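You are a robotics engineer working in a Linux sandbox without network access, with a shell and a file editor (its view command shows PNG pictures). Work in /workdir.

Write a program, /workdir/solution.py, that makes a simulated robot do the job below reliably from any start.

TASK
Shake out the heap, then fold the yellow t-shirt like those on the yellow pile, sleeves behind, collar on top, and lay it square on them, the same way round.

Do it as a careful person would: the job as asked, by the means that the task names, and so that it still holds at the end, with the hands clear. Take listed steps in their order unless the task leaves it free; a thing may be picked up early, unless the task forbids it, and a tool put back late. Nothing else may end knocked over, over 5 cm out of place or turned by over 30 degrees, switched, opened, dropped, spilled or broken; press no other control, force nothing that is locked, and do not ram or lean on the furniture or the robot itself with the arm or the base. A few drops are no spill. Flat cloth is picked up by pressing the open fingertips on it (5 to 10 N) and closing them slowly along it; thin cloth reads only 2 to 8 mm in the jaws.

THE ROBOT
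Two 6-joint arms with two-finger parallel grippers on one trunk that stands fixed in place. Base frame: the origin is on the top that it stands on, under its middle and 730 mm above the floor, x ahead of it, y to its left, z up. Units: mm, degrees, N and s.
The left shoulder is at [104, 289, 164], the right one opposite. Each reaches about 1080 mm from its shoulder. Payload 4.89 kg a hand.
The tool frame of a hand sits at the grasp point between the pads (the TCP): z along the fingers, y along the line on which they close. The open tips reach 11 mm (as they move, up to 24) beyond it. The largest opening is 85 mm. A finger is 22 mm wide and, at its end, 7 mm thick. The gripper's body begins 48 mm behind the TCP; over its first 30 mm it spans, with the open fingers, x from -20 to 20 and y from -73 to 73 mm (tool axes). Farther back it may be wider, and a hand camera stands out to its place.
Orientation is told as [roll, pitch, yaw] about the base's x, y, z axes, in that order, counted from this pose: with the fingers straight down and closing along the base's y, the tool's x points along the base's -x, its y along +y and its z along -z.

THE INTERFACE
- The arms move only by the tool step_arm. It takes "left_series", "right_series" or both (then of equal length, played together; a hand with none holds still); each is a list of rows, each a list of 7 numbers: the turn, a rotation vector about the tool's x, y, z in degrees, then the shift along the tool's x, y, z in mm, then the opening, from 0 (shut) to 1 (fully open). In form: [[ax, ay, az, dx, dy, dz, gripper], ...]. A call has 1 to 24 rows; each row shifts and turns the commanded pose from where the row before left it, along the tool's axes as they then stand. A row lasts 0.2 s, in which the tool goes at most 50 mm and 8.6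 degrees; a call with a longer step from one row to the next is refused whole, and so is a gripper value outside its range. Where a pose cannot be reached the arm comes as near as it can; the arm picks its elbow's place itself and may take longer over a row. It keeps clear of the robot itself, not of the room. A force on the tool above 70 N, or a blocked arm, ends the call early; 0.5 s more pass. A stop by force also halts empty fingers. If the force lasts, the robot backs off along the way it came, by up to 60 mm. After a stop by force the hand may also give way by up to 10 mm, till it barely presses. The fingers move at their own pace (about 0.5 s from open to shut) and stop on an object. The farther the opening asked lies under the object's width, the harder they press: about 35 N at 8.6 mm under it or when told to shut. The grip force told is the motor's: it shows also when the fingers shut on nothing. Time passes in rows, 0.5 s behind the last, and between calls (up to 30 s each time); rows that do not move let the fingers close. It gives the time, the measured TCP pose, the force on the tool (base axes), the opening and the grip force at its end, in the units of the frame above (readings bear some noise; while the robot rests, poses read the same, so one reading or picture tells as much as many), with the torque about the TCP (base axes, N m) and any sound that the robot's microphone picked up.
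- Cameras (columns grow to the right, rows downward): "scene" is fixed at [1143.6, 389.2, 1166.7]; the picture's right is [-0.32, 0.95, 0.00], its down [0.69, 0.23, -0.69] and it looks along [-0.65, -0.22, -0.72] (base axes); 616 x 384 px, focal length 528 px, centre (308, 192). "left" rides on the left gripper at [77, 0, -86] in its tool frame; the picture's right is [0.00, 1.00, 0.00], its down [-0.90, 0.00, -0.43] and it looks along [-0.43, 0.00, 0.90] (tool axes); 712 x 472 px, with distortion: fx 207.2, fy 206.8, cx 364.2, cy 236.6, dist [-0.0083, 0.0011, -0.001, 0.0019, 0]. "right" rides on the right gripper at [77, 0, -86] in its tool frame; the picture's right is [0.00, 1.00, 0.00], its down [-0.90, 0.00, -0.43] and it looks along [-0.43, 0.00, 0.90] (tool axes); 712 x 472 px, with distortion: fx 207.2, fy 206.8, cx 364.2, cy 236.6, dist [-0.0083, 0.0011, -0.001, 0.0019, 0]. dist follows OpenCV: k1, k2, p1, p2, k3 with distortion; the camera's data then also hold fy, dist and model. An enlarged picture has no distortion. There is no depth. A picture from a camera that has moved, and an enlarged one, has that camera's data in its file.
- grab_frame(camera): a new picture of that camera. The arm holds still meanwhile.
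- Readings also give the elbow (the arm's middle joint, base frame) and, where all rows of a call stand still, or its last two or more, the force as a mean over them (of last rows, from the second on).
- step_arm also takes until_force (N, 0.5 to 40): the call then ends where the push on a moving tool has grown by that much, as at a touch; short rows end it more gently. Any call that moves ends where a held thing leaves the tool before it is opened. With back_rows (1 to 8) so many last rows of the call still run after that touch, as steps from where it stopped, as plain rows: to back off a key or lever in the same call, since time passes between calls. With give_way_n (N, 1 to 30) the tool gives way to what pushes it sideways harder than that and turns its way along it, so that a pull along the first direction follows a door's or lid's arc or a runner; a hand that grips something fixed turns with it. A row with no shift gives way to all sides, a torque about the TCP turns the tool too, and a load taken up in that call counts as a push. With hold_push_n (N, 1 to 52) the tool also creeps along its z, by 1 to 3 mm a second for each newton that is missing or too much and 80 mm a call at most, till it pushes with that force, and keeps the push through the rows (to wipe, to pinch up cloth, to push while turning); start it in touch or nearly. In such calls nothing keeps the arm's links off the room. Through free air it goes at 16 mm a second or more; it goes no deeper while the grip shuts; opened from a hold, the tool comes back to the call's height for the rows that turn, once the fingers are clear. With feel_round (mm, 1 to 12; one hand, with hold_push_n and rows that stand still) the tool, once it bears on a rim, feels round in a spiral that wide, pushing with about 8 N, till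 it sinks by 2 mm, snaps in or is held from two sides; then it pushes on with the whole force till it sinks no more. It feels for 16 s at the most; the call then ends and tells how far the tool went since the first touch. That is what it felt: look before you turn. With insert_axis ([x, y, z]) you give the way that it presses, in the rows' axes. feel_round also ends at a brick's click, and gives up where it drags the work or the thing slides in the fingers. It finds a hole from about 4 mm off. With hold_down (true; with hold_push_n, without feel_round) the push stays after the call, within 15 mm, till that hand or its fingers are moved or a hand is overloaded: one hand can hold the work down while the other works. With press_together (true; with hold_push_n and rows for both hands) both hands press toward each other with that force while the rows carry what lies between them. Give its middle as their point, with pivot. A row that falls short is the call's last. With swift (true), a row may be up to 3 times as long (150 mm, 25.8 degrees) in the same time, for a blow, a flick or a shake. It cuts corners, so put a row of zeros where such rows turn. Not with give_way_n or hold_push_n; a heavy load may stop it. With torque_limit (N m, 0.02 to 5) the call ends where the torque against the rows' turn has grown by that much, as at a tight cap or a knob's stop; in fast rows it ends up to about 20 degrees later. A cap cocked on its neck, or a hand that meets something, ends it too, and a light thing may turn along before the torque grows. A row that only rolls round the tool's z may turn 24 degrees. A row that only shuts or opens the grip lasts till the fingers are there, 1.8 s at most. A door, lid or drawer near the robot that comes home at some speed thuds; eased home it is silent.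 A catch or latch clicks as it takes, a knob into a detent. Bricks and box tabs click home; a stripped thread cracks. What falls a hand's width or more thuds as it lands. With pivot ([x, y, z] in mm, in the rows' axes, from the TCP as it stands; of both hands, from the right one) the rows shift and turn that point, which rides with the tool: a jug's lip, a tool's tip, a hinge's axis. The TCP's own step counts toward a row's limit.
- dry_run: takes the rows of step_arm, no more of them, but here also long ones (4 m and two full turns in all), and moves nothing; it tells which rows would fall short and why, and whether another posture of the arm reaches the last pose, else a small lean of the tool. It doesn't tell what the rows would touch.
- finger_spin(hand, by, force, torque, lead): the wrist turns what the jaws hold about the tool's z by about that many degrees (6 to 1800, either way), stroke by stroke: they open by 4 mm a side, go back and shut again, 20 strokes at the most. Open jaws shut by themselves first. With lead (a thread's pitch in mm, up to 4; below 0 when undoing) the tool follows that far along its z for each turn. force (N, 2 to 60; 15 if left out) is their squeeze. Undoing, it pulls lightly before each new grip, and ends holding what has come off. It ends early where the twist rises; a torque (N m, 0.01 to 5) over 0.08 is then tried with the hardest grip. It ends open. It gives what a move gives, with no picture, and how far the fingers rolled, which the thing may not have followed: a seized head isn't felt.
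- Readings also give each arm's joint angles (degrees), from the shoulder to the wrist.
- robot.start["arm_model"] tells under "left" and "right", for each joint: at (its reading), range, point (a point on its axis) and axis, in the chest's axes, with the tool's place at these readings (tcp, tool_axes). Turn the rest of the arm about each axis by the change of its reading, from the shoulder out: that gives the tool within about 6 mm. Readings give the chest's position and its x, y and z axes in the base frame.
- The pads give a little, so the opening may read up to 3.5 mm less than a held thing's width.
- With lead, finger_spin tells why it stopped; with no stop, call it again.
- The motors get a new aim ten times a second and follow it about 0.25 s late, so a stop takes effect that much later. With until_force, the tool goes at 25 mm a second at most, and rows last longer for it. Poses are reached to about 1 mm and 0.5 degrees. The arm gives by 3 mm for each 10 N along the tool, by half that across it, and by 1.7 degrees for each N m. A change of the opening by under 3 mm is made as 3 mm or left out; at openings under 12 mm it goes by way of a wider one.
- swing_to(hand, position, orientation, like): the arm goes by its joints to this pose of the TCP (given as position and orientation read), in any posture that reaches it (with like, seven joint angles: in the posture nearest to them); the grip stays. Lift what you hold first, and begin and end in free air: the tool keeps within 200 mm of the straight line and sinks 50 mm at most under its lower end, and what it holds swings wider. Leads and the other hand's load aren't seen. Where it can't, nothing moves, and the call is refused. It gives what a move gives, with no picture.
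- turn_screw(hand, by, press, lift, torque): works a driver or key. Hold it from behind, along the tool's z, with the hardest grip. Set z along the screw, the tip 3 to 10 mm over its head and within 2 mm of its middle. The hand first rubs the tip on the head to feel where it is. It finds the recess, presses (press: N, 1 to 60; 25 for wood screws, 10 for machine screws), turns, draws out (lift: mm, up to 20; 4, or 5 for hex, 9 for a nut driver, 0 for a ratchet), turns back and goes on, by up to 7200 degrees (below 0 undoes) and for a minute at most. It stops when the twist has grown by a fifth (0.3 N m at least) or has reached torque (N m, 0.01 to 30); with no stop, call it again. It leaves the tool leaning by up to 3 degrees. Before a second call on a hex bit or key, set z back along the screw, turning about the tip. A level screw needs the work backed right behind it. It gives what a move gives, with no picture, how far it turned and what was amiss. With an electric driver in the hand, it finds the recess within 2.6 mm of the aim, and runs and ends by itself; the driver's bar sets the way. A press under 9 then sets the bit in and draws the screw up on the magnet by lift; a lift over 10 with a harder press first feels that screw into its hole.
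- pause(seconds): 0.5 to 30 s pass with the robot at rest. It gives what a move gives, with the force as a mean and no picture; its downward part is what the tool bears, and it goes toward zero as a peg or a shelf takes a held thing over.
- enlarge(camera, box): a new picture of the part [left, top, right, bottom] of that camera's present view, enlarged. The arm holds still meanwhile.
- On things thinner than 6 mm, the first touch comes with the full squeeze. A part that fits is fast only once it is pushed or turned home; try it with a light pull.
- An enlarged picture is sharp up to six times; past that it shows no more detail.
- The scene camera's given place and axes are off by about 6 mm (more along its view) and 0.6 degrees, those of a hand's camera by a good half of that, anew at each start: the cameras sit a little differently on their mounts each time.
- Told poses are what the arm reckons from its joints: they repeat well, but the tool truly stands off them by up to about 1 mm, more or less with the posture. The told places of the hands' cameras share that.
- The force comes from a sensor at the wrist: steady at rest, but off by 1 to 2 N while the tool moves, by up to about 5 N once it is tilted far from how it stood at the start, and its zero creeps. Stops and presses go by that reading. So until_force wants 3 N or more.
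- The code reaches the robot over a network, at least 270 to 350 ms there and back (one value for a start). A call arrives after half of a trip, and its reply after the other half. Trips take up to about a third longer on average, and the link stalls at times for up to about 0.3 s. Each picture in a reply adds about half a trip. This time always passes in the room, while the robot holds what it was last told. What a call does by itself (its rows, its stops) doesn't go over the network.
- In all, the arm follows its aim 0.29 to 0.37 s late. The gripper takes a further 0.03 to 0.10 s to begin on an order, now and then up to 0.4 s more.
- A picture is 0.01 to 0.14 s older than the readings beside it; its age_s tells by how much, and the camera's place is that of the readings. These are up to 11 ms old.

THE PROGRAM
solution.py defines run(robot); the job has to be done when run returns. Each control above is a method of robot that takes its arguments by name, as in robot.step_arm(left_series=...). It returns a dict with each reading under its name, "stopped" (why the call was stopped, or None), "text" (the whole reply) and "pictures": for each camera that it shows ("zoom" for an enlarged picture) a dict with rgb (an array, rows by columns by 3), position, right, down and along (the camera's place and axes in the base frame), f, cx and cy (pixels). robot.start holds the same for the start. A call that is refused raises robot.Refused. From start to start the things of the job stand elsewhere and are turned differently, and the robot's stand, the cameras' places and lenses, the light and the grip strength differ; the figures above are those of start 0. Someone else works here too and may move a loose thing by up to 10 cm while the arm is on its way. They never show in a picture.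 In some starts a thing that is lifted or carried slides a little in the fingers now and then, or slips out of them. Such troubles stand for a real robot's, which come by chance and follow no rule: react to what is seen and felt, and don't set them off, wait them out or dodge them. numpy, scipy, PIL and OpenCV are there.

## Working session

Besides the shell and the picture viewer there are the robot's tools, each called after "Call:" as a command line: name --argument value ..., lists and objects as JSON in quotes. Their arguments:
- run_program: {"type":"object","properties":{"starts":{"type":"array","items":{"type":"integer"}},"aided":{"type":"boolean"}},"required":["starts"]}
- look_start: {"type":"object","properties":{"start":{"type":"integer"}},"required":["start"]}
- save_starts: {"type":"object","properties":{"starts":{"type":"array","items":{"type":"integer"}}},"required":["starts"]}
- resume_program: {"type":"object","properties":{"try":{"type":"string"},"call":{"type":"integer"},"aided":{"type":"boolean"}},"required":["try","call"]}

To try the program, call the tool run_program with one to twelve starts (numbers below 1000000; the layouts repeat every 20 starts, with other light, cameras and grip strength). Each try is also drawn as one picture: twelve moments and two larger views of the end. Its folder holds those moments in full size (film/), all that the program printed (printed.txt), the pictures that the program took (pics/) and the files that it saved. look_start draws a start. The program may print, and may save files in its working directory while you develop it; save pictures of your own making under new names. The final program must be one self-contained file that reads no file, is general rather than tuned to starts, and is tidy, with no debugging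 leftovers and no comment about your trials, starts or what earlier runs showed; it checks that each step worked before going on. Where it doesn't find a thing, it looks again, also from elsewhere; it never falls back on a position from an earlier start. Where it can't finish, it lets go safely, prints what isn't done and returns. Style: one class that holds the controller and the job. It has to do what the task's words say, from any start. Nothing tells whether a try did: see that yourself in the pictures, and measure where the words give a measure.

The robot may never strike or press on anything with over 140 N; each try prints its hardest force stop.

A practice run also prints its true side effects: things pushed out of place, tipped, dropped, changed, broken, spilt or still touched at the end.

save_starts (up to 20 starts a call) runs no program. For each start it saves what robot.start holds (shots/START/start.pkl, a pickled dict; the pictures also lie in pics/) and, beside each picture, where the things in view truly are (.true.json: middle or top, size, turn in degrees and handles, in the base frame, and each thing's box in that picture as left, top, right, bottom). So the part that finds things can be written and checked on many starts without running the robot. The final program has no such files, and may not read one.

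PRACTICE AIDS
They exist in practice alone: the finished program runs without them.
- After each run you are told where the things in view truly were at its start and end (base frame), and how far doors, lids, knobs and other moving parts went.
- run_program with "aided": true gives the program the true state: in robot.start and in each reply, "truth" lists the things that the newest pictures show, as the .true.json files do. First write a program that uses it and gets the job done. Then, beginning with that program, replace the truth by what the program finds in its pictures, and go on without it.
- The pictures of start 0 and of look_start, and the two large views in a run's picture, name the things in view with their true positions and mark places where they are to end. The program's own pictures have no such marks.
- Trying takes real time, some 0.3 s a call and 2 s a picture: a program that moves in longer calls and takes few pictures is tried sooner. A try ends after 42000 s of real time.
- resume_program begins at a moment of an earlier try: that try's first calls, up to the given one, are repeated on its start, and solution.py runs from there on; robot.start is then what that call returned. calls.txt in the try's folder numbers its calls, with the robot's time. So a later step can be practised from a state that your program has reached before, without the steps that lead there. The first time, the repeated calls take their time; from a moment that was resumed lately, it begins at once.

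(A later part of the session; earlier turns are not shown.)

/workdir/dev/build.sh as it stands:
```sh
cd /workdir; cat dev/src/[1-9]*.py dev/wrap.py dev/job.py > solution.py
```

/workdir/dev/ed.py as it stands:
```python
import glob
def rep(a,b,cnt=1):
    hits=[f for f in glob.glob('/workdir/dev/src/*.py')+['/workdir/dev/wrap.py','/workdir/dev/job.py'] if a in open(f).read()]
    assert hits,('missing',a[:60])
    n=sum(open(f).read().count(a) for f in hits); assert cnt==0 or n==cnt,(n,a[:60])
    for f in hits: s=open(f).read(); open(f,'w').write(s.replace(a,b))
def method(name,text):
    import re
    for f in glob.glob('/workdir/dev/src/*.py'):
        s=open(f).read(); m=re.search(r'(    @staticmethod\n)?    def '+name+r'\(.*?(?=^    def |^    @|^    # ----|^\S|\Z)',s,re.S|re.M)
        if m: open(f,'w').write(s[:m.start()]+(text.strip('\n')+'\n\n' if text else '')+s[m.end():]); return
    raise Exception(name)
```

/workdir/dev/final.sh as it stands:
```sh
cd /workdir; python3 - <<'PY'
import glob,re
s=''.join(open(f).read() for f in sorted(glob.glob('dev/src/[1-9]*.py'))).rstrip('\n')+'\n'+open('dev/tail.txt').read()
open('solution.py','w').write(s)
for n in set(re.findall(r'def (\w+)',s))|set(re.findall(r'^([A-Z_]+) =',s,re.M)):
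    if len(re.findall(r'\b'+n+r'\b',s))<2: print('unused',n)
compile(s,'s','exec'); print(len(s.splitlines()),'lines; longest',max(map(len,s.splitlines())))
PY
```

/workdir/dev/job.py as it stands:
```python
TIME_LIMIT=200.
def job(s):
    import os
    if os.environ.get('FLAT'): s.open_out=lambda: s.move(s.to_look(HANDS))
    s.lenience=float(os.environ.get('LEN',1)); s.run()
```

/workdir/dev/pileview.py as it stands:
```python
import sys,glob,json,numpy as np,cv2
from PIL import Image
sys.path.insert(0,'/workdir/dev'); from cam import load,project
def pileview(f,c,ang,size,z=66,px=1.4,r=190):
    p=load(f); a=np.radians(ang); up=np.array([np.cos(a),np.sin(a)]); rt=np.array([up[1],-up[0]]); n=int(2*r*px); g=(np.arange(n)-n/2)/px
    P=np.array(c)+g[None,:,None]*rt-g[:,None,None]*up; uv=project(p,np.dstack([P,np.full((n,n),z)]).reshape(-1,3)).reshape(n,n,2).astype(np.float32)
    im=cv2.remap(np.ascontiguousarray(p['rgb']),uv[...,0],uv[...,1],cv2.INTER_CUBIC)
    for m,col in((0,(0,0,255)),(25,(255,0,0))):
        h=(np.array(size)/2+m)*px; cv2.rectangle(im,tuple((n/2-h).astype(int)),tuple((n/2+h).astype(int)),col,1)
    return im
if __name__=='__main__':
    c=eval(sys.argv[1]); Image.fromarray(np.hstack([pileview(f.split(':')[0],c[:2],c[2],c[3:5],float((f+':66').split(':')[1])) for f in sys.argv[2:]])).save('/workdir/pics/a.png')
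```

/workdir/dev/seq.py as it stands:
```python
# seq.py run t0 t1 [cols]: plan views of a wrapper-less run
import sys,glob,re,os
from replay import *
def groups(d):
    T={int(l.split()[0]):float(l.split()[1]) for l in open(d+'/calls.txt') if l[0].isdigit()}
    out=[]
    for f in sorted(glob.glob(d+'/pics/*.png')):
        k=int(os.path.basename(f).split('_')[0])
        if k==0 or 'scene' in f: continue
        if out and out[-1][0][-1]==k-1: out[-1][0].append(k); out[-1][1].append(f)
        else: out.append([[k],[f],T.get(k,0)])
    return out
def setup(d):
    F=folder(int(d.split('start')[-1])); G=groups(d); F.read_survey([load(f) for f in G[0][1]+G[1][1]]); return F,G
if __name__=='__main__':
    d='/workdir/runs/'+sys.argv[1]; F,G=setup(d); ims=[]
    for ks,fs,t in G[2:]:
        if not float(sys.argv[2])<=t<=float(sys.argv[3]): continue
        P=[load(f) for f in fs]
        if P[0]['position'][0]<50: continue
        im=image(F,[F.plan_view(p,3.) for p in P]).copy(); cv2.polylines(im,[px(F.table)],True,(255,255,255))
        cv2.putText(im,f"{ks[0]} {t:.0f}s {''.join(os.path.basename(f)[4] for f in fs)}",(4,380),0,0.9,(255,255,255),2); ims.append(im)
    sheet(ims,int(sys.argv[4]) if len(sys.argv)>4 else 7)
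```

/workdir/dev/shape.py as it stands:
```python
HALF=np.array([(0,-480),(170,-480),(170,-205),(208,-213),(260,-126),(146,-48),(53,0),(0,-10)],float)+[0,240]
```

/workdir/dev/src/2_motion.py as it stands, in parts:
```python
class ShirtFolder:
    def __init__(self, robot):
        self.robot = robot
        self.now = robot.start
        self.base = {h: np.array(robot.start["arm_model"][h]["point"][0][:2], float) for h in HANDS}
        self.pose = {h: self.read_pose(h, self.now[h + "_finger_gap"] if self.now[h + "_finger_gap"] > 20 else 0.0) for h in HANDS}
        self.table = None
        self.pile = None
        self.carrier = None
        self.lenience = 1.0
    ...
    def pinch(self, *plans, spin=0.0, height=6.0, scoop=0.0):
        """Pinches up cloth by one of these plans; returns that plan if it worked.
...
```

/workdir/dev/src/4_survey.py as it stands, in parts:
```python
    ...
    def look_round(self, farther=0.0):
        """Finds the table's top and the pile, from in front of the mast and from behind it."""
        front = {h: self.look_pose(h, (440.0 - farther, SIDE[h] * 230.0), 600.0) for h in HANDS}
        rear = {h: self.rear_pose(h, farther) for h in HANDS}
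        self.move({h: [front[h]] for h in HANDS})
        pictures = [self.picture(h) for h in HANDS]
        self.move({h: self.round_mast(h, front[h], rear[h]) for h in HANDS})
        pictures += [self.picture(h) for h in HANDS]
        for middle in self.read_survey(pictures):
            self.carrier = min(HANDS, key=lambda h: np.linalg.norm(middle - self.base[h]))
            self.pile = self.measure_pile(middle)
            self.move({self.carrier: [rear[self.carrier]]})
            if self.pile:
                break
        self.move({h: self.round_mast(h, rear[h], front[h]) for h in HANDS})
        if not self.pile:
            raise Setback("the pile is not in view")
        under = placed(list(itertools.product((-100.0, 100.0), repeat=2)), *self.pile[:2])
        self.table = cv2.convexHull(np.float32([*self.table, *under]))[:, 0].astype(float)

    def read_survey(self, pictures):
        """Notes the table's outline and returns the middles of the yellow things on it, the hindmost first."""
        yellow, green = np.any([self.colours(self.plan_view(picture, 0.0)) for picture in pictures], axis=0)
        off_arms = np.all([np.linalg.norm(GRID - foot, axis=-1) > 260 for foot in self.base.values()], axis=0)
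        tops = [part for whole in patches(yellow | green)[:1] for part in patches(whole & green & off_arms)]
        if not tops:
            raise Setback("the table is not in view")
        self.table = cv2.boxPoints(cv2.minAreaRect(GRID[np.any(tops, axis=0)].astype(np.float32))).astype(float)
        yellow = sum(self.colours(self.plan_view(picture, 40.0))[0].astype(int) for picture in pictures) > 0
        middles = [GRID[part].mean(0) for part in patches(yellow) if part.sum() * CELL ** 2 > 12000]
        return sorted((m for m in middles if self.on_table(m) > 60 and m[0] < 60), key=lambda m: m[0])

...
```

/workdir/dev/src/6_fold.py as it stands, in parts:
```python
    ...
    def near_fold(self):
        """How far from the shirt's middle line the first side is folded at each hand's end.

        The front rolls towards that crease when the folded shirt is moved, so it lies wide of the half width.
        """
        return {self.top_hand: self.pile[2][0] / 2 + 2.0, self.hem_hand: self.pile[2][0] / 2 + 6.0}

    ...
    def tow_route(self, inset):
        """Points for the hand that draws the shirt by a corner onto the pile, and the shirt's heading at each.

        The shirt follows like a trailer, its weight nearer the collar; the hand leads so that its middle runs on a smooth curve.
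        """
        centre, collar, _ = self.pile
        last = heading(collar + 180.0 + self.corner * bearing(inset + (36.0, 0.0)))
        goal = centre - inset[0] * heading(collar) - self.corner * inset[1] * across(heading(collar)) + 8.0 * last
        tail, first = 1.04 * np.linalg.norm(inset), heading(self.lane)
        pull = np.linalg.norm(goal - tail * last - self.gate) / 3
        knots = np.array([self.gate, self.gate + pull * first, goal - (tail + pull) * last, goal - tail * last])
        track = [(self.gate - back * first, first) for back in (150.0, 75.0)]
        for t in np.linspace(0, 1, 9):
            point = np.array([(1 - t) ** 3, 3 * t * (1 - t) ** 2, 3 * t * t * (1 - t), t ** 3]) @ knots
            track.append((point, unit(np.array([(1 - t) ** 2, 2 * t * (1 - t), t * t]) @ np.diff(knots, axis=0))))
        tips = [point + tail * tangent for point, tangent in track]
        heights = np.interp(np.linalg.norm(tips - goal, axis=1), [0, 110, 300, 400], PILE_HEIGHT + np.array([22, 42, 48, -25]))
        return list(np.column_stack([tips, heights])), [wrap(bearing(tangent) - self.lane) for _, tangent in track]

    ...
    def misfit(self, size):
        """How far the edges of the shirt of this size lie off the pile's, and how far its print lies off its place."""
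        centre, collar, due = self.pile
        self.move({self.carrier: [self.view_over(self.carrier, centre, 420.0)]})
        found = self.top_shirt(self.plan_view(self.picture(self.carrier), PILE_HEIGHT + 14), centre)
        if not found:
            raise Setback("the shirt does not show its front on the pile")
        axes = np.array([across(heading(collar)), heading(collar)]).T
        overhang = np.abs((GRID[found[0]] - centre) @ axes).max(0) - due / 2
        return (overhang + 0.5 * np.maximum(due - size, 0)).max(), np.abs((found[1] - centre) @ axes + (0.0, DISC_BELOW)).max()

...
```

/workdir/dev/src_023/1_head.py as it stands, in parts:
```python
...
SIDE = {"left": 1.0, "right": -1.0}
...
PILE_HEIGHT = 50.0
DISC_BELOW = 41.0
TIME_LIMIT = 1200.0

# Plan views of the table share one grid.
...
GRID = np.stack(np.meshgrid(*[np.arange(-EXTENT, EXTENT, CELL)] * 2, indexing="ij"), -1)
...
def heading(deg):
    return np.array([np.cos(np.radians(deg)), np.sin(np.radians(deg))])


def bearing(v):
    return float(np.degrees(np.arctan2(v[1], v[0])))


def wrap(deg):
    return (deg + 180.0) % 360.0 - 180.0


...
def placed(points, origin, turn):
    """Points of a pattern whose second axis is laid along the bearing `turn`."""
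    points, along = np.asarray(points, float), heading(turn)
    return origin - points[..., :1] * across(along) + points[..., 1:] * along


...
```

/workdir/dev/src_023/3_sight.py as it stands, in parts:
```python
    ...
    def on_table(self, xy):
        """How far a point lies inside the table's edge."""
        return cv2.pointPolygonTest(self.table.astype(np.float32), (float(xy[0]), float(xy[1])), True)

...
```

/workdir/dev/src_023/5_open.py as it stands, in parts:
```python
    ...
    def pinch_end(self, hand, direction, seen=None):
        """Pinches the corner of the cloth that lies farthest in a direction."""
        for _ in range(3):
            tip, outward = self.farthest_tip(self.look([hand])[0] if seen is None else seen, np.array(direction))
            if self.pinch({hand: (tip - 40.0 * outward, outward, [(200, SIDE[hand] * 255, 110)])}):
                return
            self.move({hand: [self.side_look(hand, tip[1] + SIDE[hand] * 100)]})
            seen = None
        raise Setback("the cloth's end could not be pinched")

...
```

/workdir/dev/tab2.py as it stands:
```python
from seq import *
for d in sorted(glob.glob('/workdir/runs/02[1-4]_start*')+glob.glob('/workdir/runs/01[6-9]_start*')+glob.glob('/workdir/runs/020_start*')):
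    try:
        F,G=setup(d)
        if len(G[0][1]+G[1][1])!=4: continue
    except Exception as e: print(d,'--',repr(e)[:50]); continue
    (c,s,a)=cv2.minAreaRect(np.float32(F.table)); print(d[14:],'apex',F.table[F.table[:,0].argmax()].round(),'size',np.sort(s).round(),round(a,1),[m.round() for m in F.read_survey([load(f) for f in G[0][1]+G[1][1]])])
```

```bash
cd /workdir/dev; cat > p.py <<'EOF'
from ed import *
rep('''cv2.boxPoints(cv2.minAreaRect(GRID[np.any(tops, axis=0)].astype(np.float32))).astype(float)''','''enclosing_rectangle(GRID[np.any(tops, axis=0)])''')
rep('''class ShirtFolder:
''','''def enclosing_rectangle(points):
    """Corners of the rectangle round a patch whose sides run along most of the patch's outline."""
    hull = cv2.convexHull(np.float32(points))[:, 0]
    sides = np.roll(hull, -1, 0) - hull
    angles, lengths = np.array([bearing(side) for side in sides]), np.linalg.norm(sides, axis=1)
    angle = max(np.arange(0.0, 90.0, 0.25), key=lambda a: lengths @ np.exp(-(wrap(4 * (angles - a)) / 8) ** 2))
    axes = np.array([heading(angle), heading(angle + 90.0)])
    low, high = (hull @ axes.T).min(0), (hull @ axes.T).max(0)
    return np.array([low, (high[0], low[1]), high, (low[0], high[1])]) @ axes


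class ShirtFolder:
''')
rep('''        under = placed(list(itertools.product((-100.0, 100.0), repeat=2)), *self.pile[:2])
        self.table = cv2.convexHull(np.float32([*self.table, *under]))[:, 0].astype(float)
''','')
rep('''            if self.pinch({hand: (tip - 40.0 * outward, outward, [(200, SIDE[hand] * 255, 110)])}):
''','''            tip = max((tip - back * outward for back in range(0, 160, 5)), key=lambda p: min(self.on_table(p + 10.0 * outward), 14.0))
            if self.pinch({hand: (tip - 40.0 * outward, outward, [(200, SIDE[hand] * 255, 110)])}):
''')
rep('''self.pile[2][0] / 2 + 2.0, self.hem_hand: self.pile[2][0] / 2 + 6.0}''','''self.pile[2][0] / 2 + 8.0, self.hem_hand: self.pile[2][0] / 2 + 11.0}''')
rep('''        goal = centre - inset[0] * heading(collar) -''','''        goal = centre - (inset[0] + 4.0) * heading(collar) -''')
rep('''        overhang = np.abs((GRID[found[0]] - centre) @ axes).max(0) - due / 2
''','''        cloth = (GRID[found[0]] - centre) @ axes
        overhang = np.maximum(cloth.max(0) - (0.0, COLLAR_TIPS), -cloth.min(0)) - due / 2
''')
rep('''DISC_BELOW = 41.0
TIME_LIMIT = 1200.0''','''DISC_BELOW = 41.0
COLLAR_TIPS = 10.0
TIME_LIMIT = 1500.0''')
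EOF
python3 p.py; python3 tab2.py | cut -c1-62 | awk '{printf "%s | ", $0; if (NR%2==0) print ""}'; python3 res.py 024_start100 024_start101 024_start102 024_start103 024_start106 023_start30 023_start32 023_start45 023_start67 023_start69 | sed 's/pile.*packet//'
```

```text
017_start10 apex [582. -17.] size [ 802. 1196.] 45.5 [array([- | 017_start3 apex [689.  86.] size [ 811. 1193.] 45.2 [array([-3 | 
017_start5 apex [654.  50.] size [ 803. 1205.] 45.0 [array([-4 | 017_start6 apex [638. -54.] size [ 810. 1230.] 44.8 [array([-4 | 
017_start7 apex [591.  15.] size [ 810. 1212.] 44.8 [array([-2 | 017_start8 apex [688.  16.] size [ 800. 1194.] 45.0 [array([-3 | 
018_start10 apex [582. -17.] size [ 802. 1196.] 45.5 [array([- | 018_start11 apex [689.  12.] size [ 793. 1204.] 44.3 [array([- | 
018_start5 apex [654.  50.] size [ 803. 1205.] 45.0 [array([-4 | 018_start6 apex [638. -54.] size [ 812. 1225.] 45.0 [array([-4 | 
018_start8 apex [688.  16.] size [ 800. 1196.] 45.0 [array([-3 | 018_start9 apex [662.  18.] size [ 812. 1216.] 45.0 [array([-1 | 
019_start12 apex [687.  90.] size [ 800. 1194.] 45.3 [array([- | 019_start13 apex [618. -53.] size [ 805. 1201.] 44.8 [array([- | 
019_start14 apex [586. -18.] size [ 803. 1205.] 45.0 [array([- | 019_start15 apex [610. -54.] size [ 792. 1196.] 45.0 [array([- | 
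019_start6 apex [638. -54.] size [ 810. 1230.] 44.8 [array([-4 | 019_start7 apex [591.  14.] size [ 810. 1212.] 44.8 [array([-2 | 
020_start20 apex [616. -56.] size [ 798. 1205.] 45.0 [array([- | 020_start21 apex [615. -51.] size [ 796. 1203.] 44.8 [array([- | 
020_start22 apex [718.  43.] size [ 801. 1191.] 44.5 [array([- | 020_start23 apex [696.  88.] size [ 798. 1202.] 45.0 [array([- | 
020_start27 apex [576.  16.] size [ 798. 1202.] 45.0 [array([- | 020_start29 apex [648.  16.] size [ 798. 1196.] 45.0 [array([- | 
/workdir/runs/021_start9 -- IndexError('list index out of rang | 022_start24 apex [621. -57.] size [ 809. 1186.] 45.3 [array([- | 
022_start25 apex [652.  56.] size [ 798. 1194.] 45.0 [array([- | 022_start26 apex [628. -55.] size [ 809. 1203.] 45.3 [array([- | 
022_start28 apex [684.  16.] size [ 789. 1185.] 45.0 [array([- | 022_start47 apex [578.  20.] size [ 793. 1213.] 45.5 [array([- | 
022_start49 apex [648.  12.] size [ 798. 1205.] 45.0 [array([- | 023_start30 apex [582. -14.] size [ 804. 1199.] 45.5 [array([- | 
023_start32 apex [694.  85.] size [ 802. 1207.] 44.8 [array([- | 023_start34 apex [588. -16.] size [ 803. 1208.] 44.8 [array([- | 
023_start45 apex [659.  49.] size [ 797. 1201.] 44.8 [array([- | 023_start67 apex [576.  16.] size [ 795. 1196.] 45.0 [array([- | 
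023_start69 apex [653.  21.] size [ 801. 1208.] 45.3 [array([- | 024_start100 apex [616. -52.] size [ 795. 1196.] 45.0 [array([ | 
024_start101 apex [616. -48.] size [ 789. 1205.] 45.0 [array([ | 024_start102 apex [748.  52.] size [ 813. 1212.] 44.8 [array([ | 
024_start103 apex [692.  88.] size [ 798. 1202.] 45.0 [array([ | 024_start106 apex [623. -51.] size [ 802. 1200.] 45.3 [array([ | 
024_start107 apex [576.  12.] size [ 795. 1205.] 45.0 [array([ | 024_start100 130_right.png  [ 224. -156.] 90 [204. 230.] [10. 27.]
024_start101 129_right.png  [ 221. -153.] 93 [205. 224.] [14. 15.]
024_start101 502_right.png  [ 231. -164.] 94 [206. 234.] [20. 23.]
024_start101 688_right.png  [ 232. -162.] 88 [194. 224.] [14. 42.]
024_start102 157_right.png  [ 249. -163.] 84 [207. 231.] [14. 24.]
024_start102 568_right.png  [ 248. -152.] 88 [218. 244.] [15. 23.]
024_start103 131_right.png  [ 186. -112.] 76 [195. 232.] [12. 19.]
024_start106 293_right.png  [ 230. -156.] 90 [209. 221.] [17. 20.]
024_start106 480_right.png  [ 238. -153.] 86 [199. 226.] [22. 19.]
023_start30 162_right.png  [ 166. -147.] 81 [197. 221.] [12. 21.]
023_start32 275_right.png  [ 210. -126.] 90 [209. 217.] [15.  9.]
023_start45 128_right.png  [ 180. -116.] 90 [196. 221.] [12. 22.]
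023_start67 131_left.png  [ 150. -140.] 66 [194. 234.] [10. 19.]
023_start69 133_left.png  [ 233. -138.] 92 [207. 222.] [25. 32.]
```

View /workdir/pics/c.png

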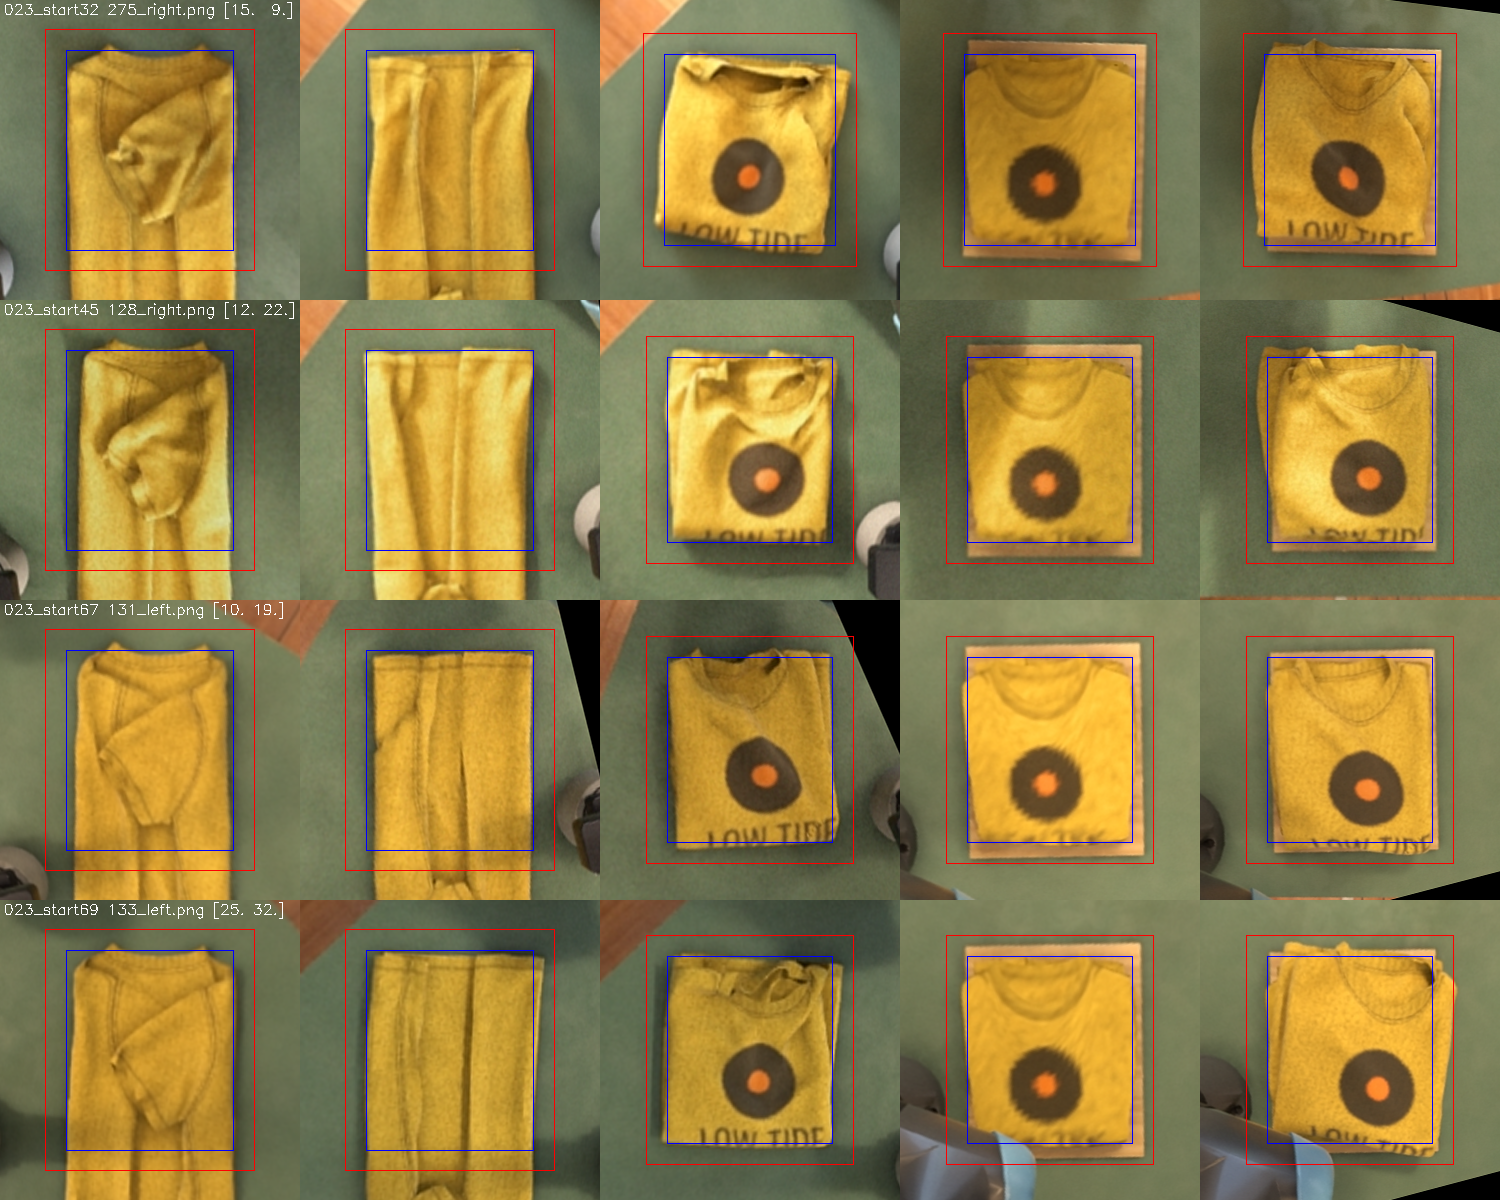

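```bash
cd /workdir/dev; python3 -c "
from ed import *
rep('if edges > 24 or offset > 32:','if edges > 22.5 or offset > 31:')"; sh build.sh; (LEN=3 timeout 280 python3 fake.py 3 | cut -c1-200; grep -E "CRASH|Error" /tmp/fake/3/log.txt | head) & (LEN=3 FLAT=up timeout 280 python3 fake.py 9 | cut -c1-200;  grep -E "CRASH|Error|^pile|layout|result" /tmp/fake/9/log.txt | head -5); wait; sh final.sh; cp ../solution.py final_025.py; grep -c "Dev" ../solution.py
```

```text
Setback: the shirt does not show its front on the pile.
Setback: the shirt does not lie open.
Setback: the shirt does not lie open.
Setback: the shirt does not lie open.
Setback: the shirt does not lie open.
Setback: the shirt does not lie open.
Setback: the shirt does not lie open.
Not done: the shirt does not lie neatly folded and square on the pile.
9 sim 208s real 22s box [-76. 550.] [ 98. 732.] ['path fold_in_half (-5,left arm,{l:[158,220,24,3,-24,-5,50] r:[299,189,24,3,-36,-6,50]}) 0.2s', 'path fold_in_half (5,both arms,{l:[299,189,56,3,-36,-6
pile ([-167,473],-135,[205,226]) left edges 608 668
layout [230,-20] 90
pile ([-167,473],-135,[205,226]) left
pile ([-167,473],-135,[205,226]) left edges 608 668
layout [230,-20] 90
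Setback: the shirt does not lie open.
Setback: the shirt did not open.
Not done: the shirt does not lie neatly folded and square on the pile.
3 sim 411s real 44s box [ 22. 431.] [412. 838.] []
unused __init__
1154 lines; longest 178
0
```

Call:
run_program --starts '[127,108,109,110,111,112,113,114,115,116,117,118]' --aided false

```text
start 127: the program ran to its end; ended at 963 s after 433 calls; force stops 0; side effects: none; picture: runs/025_start127/film.png
truly, at the start (base frame, mm): yellow band t-shirt middle [180.0, -155.0, 35.0], its own corners (two of the hem, then the upper outer ends) [[110.0, -115.0, 2.0], [186.0, -133.0, 1.0], [150.0, -251.0, 1.0], [159.0, -63.0, 3.0]], the middle of its top edge [239.0, -244.0, 2.0], 17% lying open
truly, at the end (base frame, mm): yellow band t-shirt middle [-210.0, 548.0, 64.0], its own corners (two of the hem, then the upper outer ends) [[-250.0, 421.0, 60.0], [-322.0, 523.0, 56.0], [-211.0, 579.0, 56.0], [-169.0, 532.0, 66.0]], the middle of its top edge [-295.0, 461.0, 59.0], 27% lying open; folded yellow band t-shirt middle [-214.0, 542.0, 40.0], turned 131.0 degrees; folded yellow band t-shirt middle [-208.0, 519.0, 19.0], turned 135.0 degrees; shirt board middle [-211.0, 516.0, 5.0], turned 136.0 degrees; orange cloth middle [-519.0, 350.0, 19.0], its own corners [[-476.0, 441.0, 1.0], [-558.0, 422.0, 1.0], [-513.0, 306.0, 23.0], [-464.0, 366.0, 1.0]], 22% lying open
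Setback: the shirt lies up to 29 mm off square on the pile.
Setback: the shirt lies up to 33 mm off square on the pile.
Done: the shirt lies folded on the pile.

start 108: the program ran to its end; ended at 406 s after 187 calls; force stops 0; side effects: none; picture: runs/025_start108/film.png
truly, at the start (base frame, mm): yellow band t-shirt middle [390.0, 124.0, 35.0], its own corners (two of the hem, then the upper outer ends) [[328.0, 72.0, 2.0], [371.0, 137.0, 1.0], [469.0, 63.0, 1.0], [296.0, 136.0, 3.0]], the middle of its top edge [493.0, 149.0, 2.0], 17% lying open
truly, at the end (base frame, mm): yellow band t-shirt middle [-364.0, -200.0, 63.0], its own corners (two of the hem, then the upper outer ends) [[-267.0, -273.0, 61.0], [-335.0, -308.0, 56.0], [-362.0, -216.0, 56.0], [-370.0, -176.0, 65.0]], the middle of its top edge [-281.0, -287.0, 62.0], 27% lying open; folded yellow band t-shirt middle [-363.0, -207.0, 40.0], turned -140.0 degrees; folded yellow band t-shirt middle [-371.0, -207.0, 19.0], turned -142.0 degrees; shirt board middle [-368.0, -211.0, 5.0], turned -141.0 degrees
Done: the shirt lies folded on the pile.

start 109: the program ran to its end; ended at 217 s after 104 calls; force stops 0; side effects: none; picture: runs/025_start109/film.png
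truly, at the start (base frame, mm): yellow band t-shirt middle [213.0, -245.0, 35.0], its own corners (two of the hem, then the upper outer ends) [[151.0, -192.0, 2.0], [223.0, -224.0, 1.0], [166.0, -333.0, 1.0], [209.0, -150.0, 3.0]], the middle of its top edge [254.0, -343.0, 2.0], 17% lying open
truly, at the end (base frame, mm): yellow band t-shirt middle [-151.0, 519.0, 63.0], its own corners (two of the hem, then the upper outer ends) [[-216.0, 407.0, 55.0], [-272.0, 476.0, 57.0], [-125.0, 462.0, 72.0], [-92.0, 490.0, 61.0]], the middle of its top edge [-244.0, 456.0, 58.0], 26% lying open; folded yellow band t-shirt middle [-146.0, 515.0, 40.0], turned 137.0 degrees; shirt board middle [-151.0, 520.0, 5.0], turned 136.0 degrees; orange cloth middle [-448.0, 350.0, 19.0], its own corners [[-405.0, 441.0, 1.0], [-487.0, 422.0, 1.0], [-442.0, 306.0, 23.0], [-394.0, 366.0, 1.0]], 22% lying open
Done: the shirt lies folded on the pile.

start 110: the program ran to its end; ended at 595 s after 264 calls; force stops 0; side effects: none; picture: runs/025_start110/film.png
truly, at the start (base frame, mm): yellow band t-shirt middle [225.0, 145.0, 35.0], its own corners (two of the hem, then the upper outer ends) [[185.0, 75.0, 2.0], [203.0, 151.0, 1.0], [321.0, 116.0, 1.0], [133.0, 124.0, 3.0]], the middle of its top edge [314.0, 205.0, 2.0], 17% lying open
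truly, at the end (base frame, mm): yellow band t-shirt middle [-485.0, -250.0, 64.0], its own corners (two of the hem, then the upper outer ends) [[-358.0, -303.0, 58.0], [-419.0, -374.0, 57.0], [-431.0, -211.0, 72.0], [-507.0, -230.0, 58.0]], the middle of its top edge [-391.0, -317.0, 68.0], 27% lying open; folded yellow band t-shirt middle [-484.0, -258.0, 40.0], turned -129.0 degrees; folded yellow band t-shirt middle [-492.0, -259.0, 19.0], turned -131.0 degrees; shirt board middle [-489.0, -262.0, 5.0], turned -130.0 degrees
Setback: the shirt did not open.
Done: the shirt lies folded on the pile.

start 111: the program ran to its end; ended at 224 s after 106 calls; force stops 0; side effects: none; picture: runs/025_start111/film.png
truly, at the start (base frame, mm): yellow band t-shirt middle [320.0, 197.0, 35.0], its own corners (two of the hem, then the upper outer ends) [[246.0, 166.0, 2.0], [306.0, 215.0, 1.0], [377.0, 115.0, 1.0], [234.0, 237.0, 3.0]], the middle of its top edge [426.0, 189.0, 2.0], 17% lying open
truly, at the end (base frame, mm): yellow band t-shirt middle [-385.0, -216.0, 63.0], its own corners (two of the hem, then the upper outer ends) [[-279.0, -292.0, 57.0], [-345.0, -339.0, 57.0], [-318.0, -196.0, 73.0], [-384.0, -176.0, 60.0]], the middle of its top edge [-314.0, -306.0, 62.0], 26% lying open; folded yellow band t-shirt middle [-384.0, -222.0, 40.0], turned -134.0 degrees; folded yellow band t-shirt middle [-392.0, -223.0, 19.0], turned -136.0 degrees; shirt board middle [-389.0, -226.0, 5.0], turned -135.0 degrees
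Done: the shirt lies folded on the pile.

start 112: the program ran to its end; ended at 454 s after 206 calls; force stops 0; side effects: none; picture: runs/025_start112/film.png
truly, at the start (base frame, mm): yellow band t-shirt middle [337.0, 233.0, 35.0], its own corners (two of the hem, then the upper outer ends) [[293.0, 165.0, 2.0], [315.0, 240.0, 1.0], [431.0, 198.0, 1.0], [244.0, 216.0, 3.0]], the middle of its top edge [428.0, 287.0, 2.0], 17% lying open
truly, at the end (base frame, mm): yellow band t-shirt middle [-366.0, -144.0, 64.0], its own corners (two of the hem, then the upper outer ends) [[-239.0, -201.0, 55.0], [-336.0, -261.0, 59.0], [-341.0, -127.0, 72.0], [-356.0, -111.0, 56.0]], the middle of its top edge [-282.0, -224.0, 65.0], 27% lying open; folded yellow band t-shirt middle [-368.0, -139.0, 40.0], turned -143.0 degrees; folded yellow band t-shirt middle [-376.0, -138.0, 19.0], turned -146.0 degrees; shirt board middle [-373.0, -142.0, 5.0], turned -144.0 degrees
Setback: a hand could not reach the cloth.
Done: the shirt lies folded on the pile.

start 113: the program ran to its end; ended at 535 s after 249 calls; force stops 0; side effects: none; picture: runs/025_start113/film.png
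truly, at the start (base frame, mm): yellow band t-shirt middle [269.0, 8.0, 35.0], its own corners (two of the hem, then the upper outer ends) [[201.0, -35.0, 2.0], [252.0, 24.0, 1.0], [340.0, -62.0, 1.0], [177.0, 32.0, 3.0]], the middle of its top edge [375.0, 20.0, 2.0], 17% lying open
truly, at the end (base frame, mm): yellow band t-shirt middle [-464.0, -275.0, 63.0], its own corners (two of the hem, then the upper outer ends) [[-337.0, -327.0, 47.0], [-426.0, -398.0, 47.0], [-404.0, -253.0, 75.0], [-474.0, -222.0, 63.0]], the middle of its top edge [-390.0, -361.0, 54.0], 26% lying open; folded yellow band t-shirt middle [-483.0, -272.0, 40.0], turned -141.0 degrees; folded yellow band t-shirt middle [-448.0, -277.0, 19.0], turned -135.0 degrees; shirt board middle [-445.0, -280.0, 5.0], turned -134.0 degrees
Setback: the shirt lies up to 31 mm off square on the pile.
Done: the shirt lies folded on the pile.

start 114: the program ran to its end; ended at 227 s after 113 calls; force stops 0; side effects: none; picture: runs/025_start114/film.png
truly, at the start (base frame, mm): yellow band t-shirt middle [219.0, 64.0, 35.0], its own corners (two of the hem, then the upper outer ends) [[176.0, -5.0, 2.0], [197.0, 71.0, 1.0], [313.0, 30.0, 1.0], [126.0, 46.0, 3.0]], the middle of its top edge [309.0, 119.0, 2.0], 17% lying open
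truly, at the end (base frame, mm): yellow band t-shirt middle [-474.0, -252.0, 64.0], its own corners (two of the hem, then the upper outer ends) [[-359.0, -296.0, 58.0], [-411.0, -350.0, 57.0], [-420.0, -226.0, 70.0], [-460.0, -213.0, 66.0]], the middle of its top edge [-380.0, -325.0, 58.0], 24% lying open; folded yellow band t-shirt middle [-486.0, -257.0, 40.0], turned -130.0 degrees; folded yellow band t-shirt middle [-492.0, -258.0, 19.0], turned -132.0 degrees; shirt board middle [-489.0, -261.0, 5.0], turned -131.0 degrees
Done: the shirt lies folded on the pile.

start 115: the program ran to its end; ended at 217 s after 101 calls; force stops 0; side effects: none; picture: runs/025_start115/film.png
truly, at the start (base frame, mm): yellow band t-shirt middle [342.0, 48.0, 35.0], its own corners (two of the hem, then the upper outer ends) [[293.0, -16.0, 2.0], [320.0, 57.0, 1.0], [433.0, 7.0, 1.0], [247.0, 39.0, 3.0]], the middle of its top edge [437.0, 96.0, 2.0], 17% lying open
truly, at the end (base frame, mm): yellow band t-shirt middle [-454.0, -279.0, 64.0], its own corners (two of the hem, then the upper outer ends) [[-334.0, -325.0, 60.0], [-387.0, -390.0, 58.0], [-404.0, -249.0, 74.0], [-475.0, -267.0, 56.0]], the middle of its top edge [-371.0, -352.0, 63.0], 26% lying open; folded yellow band t-shirt middle [-454.0, -293.0, 40.0], turned -134.0 degrees; folded yellow band t-shirt middle [-462.0, -293.0, 19.0], turned -136.0 degrees; shirt board middle [-460.0, -297.0, 5.0], turned -135.0 degrees
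Done: the shirt lies folded on the pile.

start 116: the program ran to its end; ended at 265 s after 125 calls; force stops 0; side effects: none; picture: runs/025_start116/film.png
truly, at the start (base frame, mm): yellow band t-shirt middle [350.0, 123.0, 35.0], its own corners (two of the hem, then the upper outer ends) [[273.0, 98.0, 2.0], [337.0, 143.0, 1.0], [400.0, 37.0, 1.0], [267.0, 169.0, 3.0]], the middle of its top edge [455.0, 107.0, 2.0], 17% lying open
truly, at the end (base frame, mm): yellow band t-shirt middle [-421.0, -179.0, 65.0], its own corners (two of the hem, then the upper outer ends) [[-290.0, -237.0, 56.0], [-403.0, -292.0, 56.0], [-376.0, -163.0, 74.0], [-457.0, -142.0, 66.0]], the middle of its top edge [-335.0, -250.0, 60.0], 27% lying open; folded yellow band t-shirt middle [-420.0, -187.0, 40.0], turned -134.0 degrees; folded yellow band t-shirt middle [-427.0, -187.0, 19.0], turned -136.0 degrees; shirt board middle [-424.0, -191.0, 5.0], turned -135.0 degrees
Done: the shirt lies folded on the pile.

start 117: the program ran to its end; ended at 318 s after 145 calls; force stops 0; side effects: none; picture: runs/025_start117/film.png
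truly, at the start (base frame, mm): yellow band t-shirt middle [302.0, 49.0, 35.0], its own corners (two of the hem, then the upper outer ends) [[250.0, -13.0, 2.0], [281.0, 59.0, 1.0], [391.0, 4.0, 1.0], [207.0, 44.0, 3.0]], the middle of its top edge [399.0, 93.0, 2.0], 17% lying open
truly, at the end (base frame, mm): yellow band t-shirt middle [-484.0, -242.0, 63.0], its own corners (two of the hem, then the upper outer ends) [[-368.0, -298.0, 60.0], [-418.0, -351.0, 63.0], [-432.0, -214.0, 71.0], [-448.0, -178.0, 60.0]], the middle of its top edge [-408.0, -321.0, 59.0], 26% lying open; folded yellow band t-shirt middle [-477.0, -241.0, 40.0], turned -137.0 degrees; folded yellow band t-shirt middle [-484.0, -241.0, 19.0], turned -140.0 degrees; shirt board middle [-482.0, -245.0, 5.0], turned -139.0 degrees
Done: the shirt lies folded on the pile.

start 118: the program ran to its end; ended at 212 s after 100 calls; force stops 0; side effects: none; picture: runs/025_start118/film.png
truly, at the start (base frame, mm): yellow band t-shirt middle [295.0, 164.0, 35.0], its own corners (two of the hem, then the upper outer ends) [[257.0, 93.0, 2.0], [273.0, 170.0, 1.0], [391.0, 137.0, 1.0], [203.0, 141.0, 3.0]], the middle of its top edge [382.0, 226.0, 2.0], 17% lying open
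truly, at the end (base frame, mm): yellow band t-shirt middle [-357.0, -207.0, 63.0], its own corners (two of the hem, then the upper outer ends) [[-257.0, -289.0, 57.0], [-313.0, -321.0, 56.0], [-306.0, -195.0, 64.0], [-349.0, -174.0, 64.0]], the middle of its top edge [-296.0, -298.0, 58.0], 26% lying open; folded yellow band t-shirt middle [-367.0, -214.0, 40.0], turned -145.0 degrees; folded yellow band t-shirt middle [-375.0, -213.0, 19.0], turned -148.0 degrees; shirt board middle [-373.0, -217.0, 5.0], turned -147.0 degrees
Done: the shirt lies folded on the pile.
```

```bash
cd /workdir/dev; python3 res.py 025_start127 025_start113 025_start108 025_start109 025_start110 025_start111 025_start112 025_start114 025_start115 025_start116 025_start117 025_start118
```

```text
025_start127 138_left.png pile [-211.  512.] -133 [201. 228.] strip [237. -15.] 69 [314. 469.] packet [ 163. -139.] 76 [200. 240.] [27. 29.]
025_start127 345_left.png pile [-214.  534.] -137 [214. 231.] strip [186.  -2.] 76 [203. 477.] packet [ 156. -149.] 70 [203. 226.] [19. 33.]
025_start127 489_left.png pile [-215.  535.] -135 [214. 229.] strip [184.  -5.] 77 [213. 476.] packet [ 150. -145.] 81 [215. 239.] [16. 25.]
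025_start113 129_right.png pile [-439. -281.] -45 [199. 226.] strip [218. -26.] 92 [197. 479.] packet [ 228. -155.] 92 [211. 230.] [31. 16.]
025_start113 292_right.png pile [-467. -280.] -47 [214. 242.] strip [214. -32.] 91 [198. 475.] packet [ 218. -154.] 92 [206. 230.] [ 9. 14.]
025_start108 225_right.png pile [-361. -208.] -51 [202. 228.] strip [240. -12.] 90 [204. 477.] packet [ 244. -148.] 90 [213. 230.] [13.  5.]
025_start109 133_left.png pile [-148.  515.] -136 [204. 225.] strip [226.  -8.] 90 [191. 477.] packet [ 226. -132.] 90 [200. 230.] [16. 21.]
025_start110 308_right.png pile [-487. -266.] -40 [203. 228.] strip [187.  -6.] 81 [187. 474.] packet [ 172. -135.] 79 [197. 232.] [14. 11.]
025_start111 135_right.png pile [-379. -221.] -46 [199. 224.] strip [240. -16.] 90 [196. 477.] packet [ 250. -170.] 90 [200. 234.] [ 8. 14.]
025_start112 248_right.png pile [-372. -141.] -54 [202. 227.] strip [186. -16.] 88 [198. 465.] packet [188. -16.] 90 [196. 460.] [14. 27.]
025_start114 142_right.png pile [-481. -261.] -41 [199. 224.] strip [183. -22.] 82 [187. 463.] packet [ 173. -139.] 79 [192. 206.] [17. 17.]
025_start115 130_right.png pile [-456. -293.] -44 [199. 225.] strip [222. -32.] 90 [191. 477.] packet [ 231. -161.] 88 [196. 228.] [21.  6.]
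025_start116 157_right.png pile [-418. -186.] -45 [199. 224.] strip [192. -24.] 90 [196. 477.] packet [ 190. -164.] 90 [200. 230.] [ 9. 11.]
025_start117 180_right.png pile [-480. -244.] -45 [199. 223.] strip [198. -11.] 79 [195. 476.] packet [ 178. -137.] 75 [200. 228.] [ 5. 20.]
025_start118 128_right.png pile [-365. -219.] -58 [200. 224.] strip [234. -16.] 90 [191. 477.] packet [ 240. -158.] 90 [196. 226.] [19.  5.]
```

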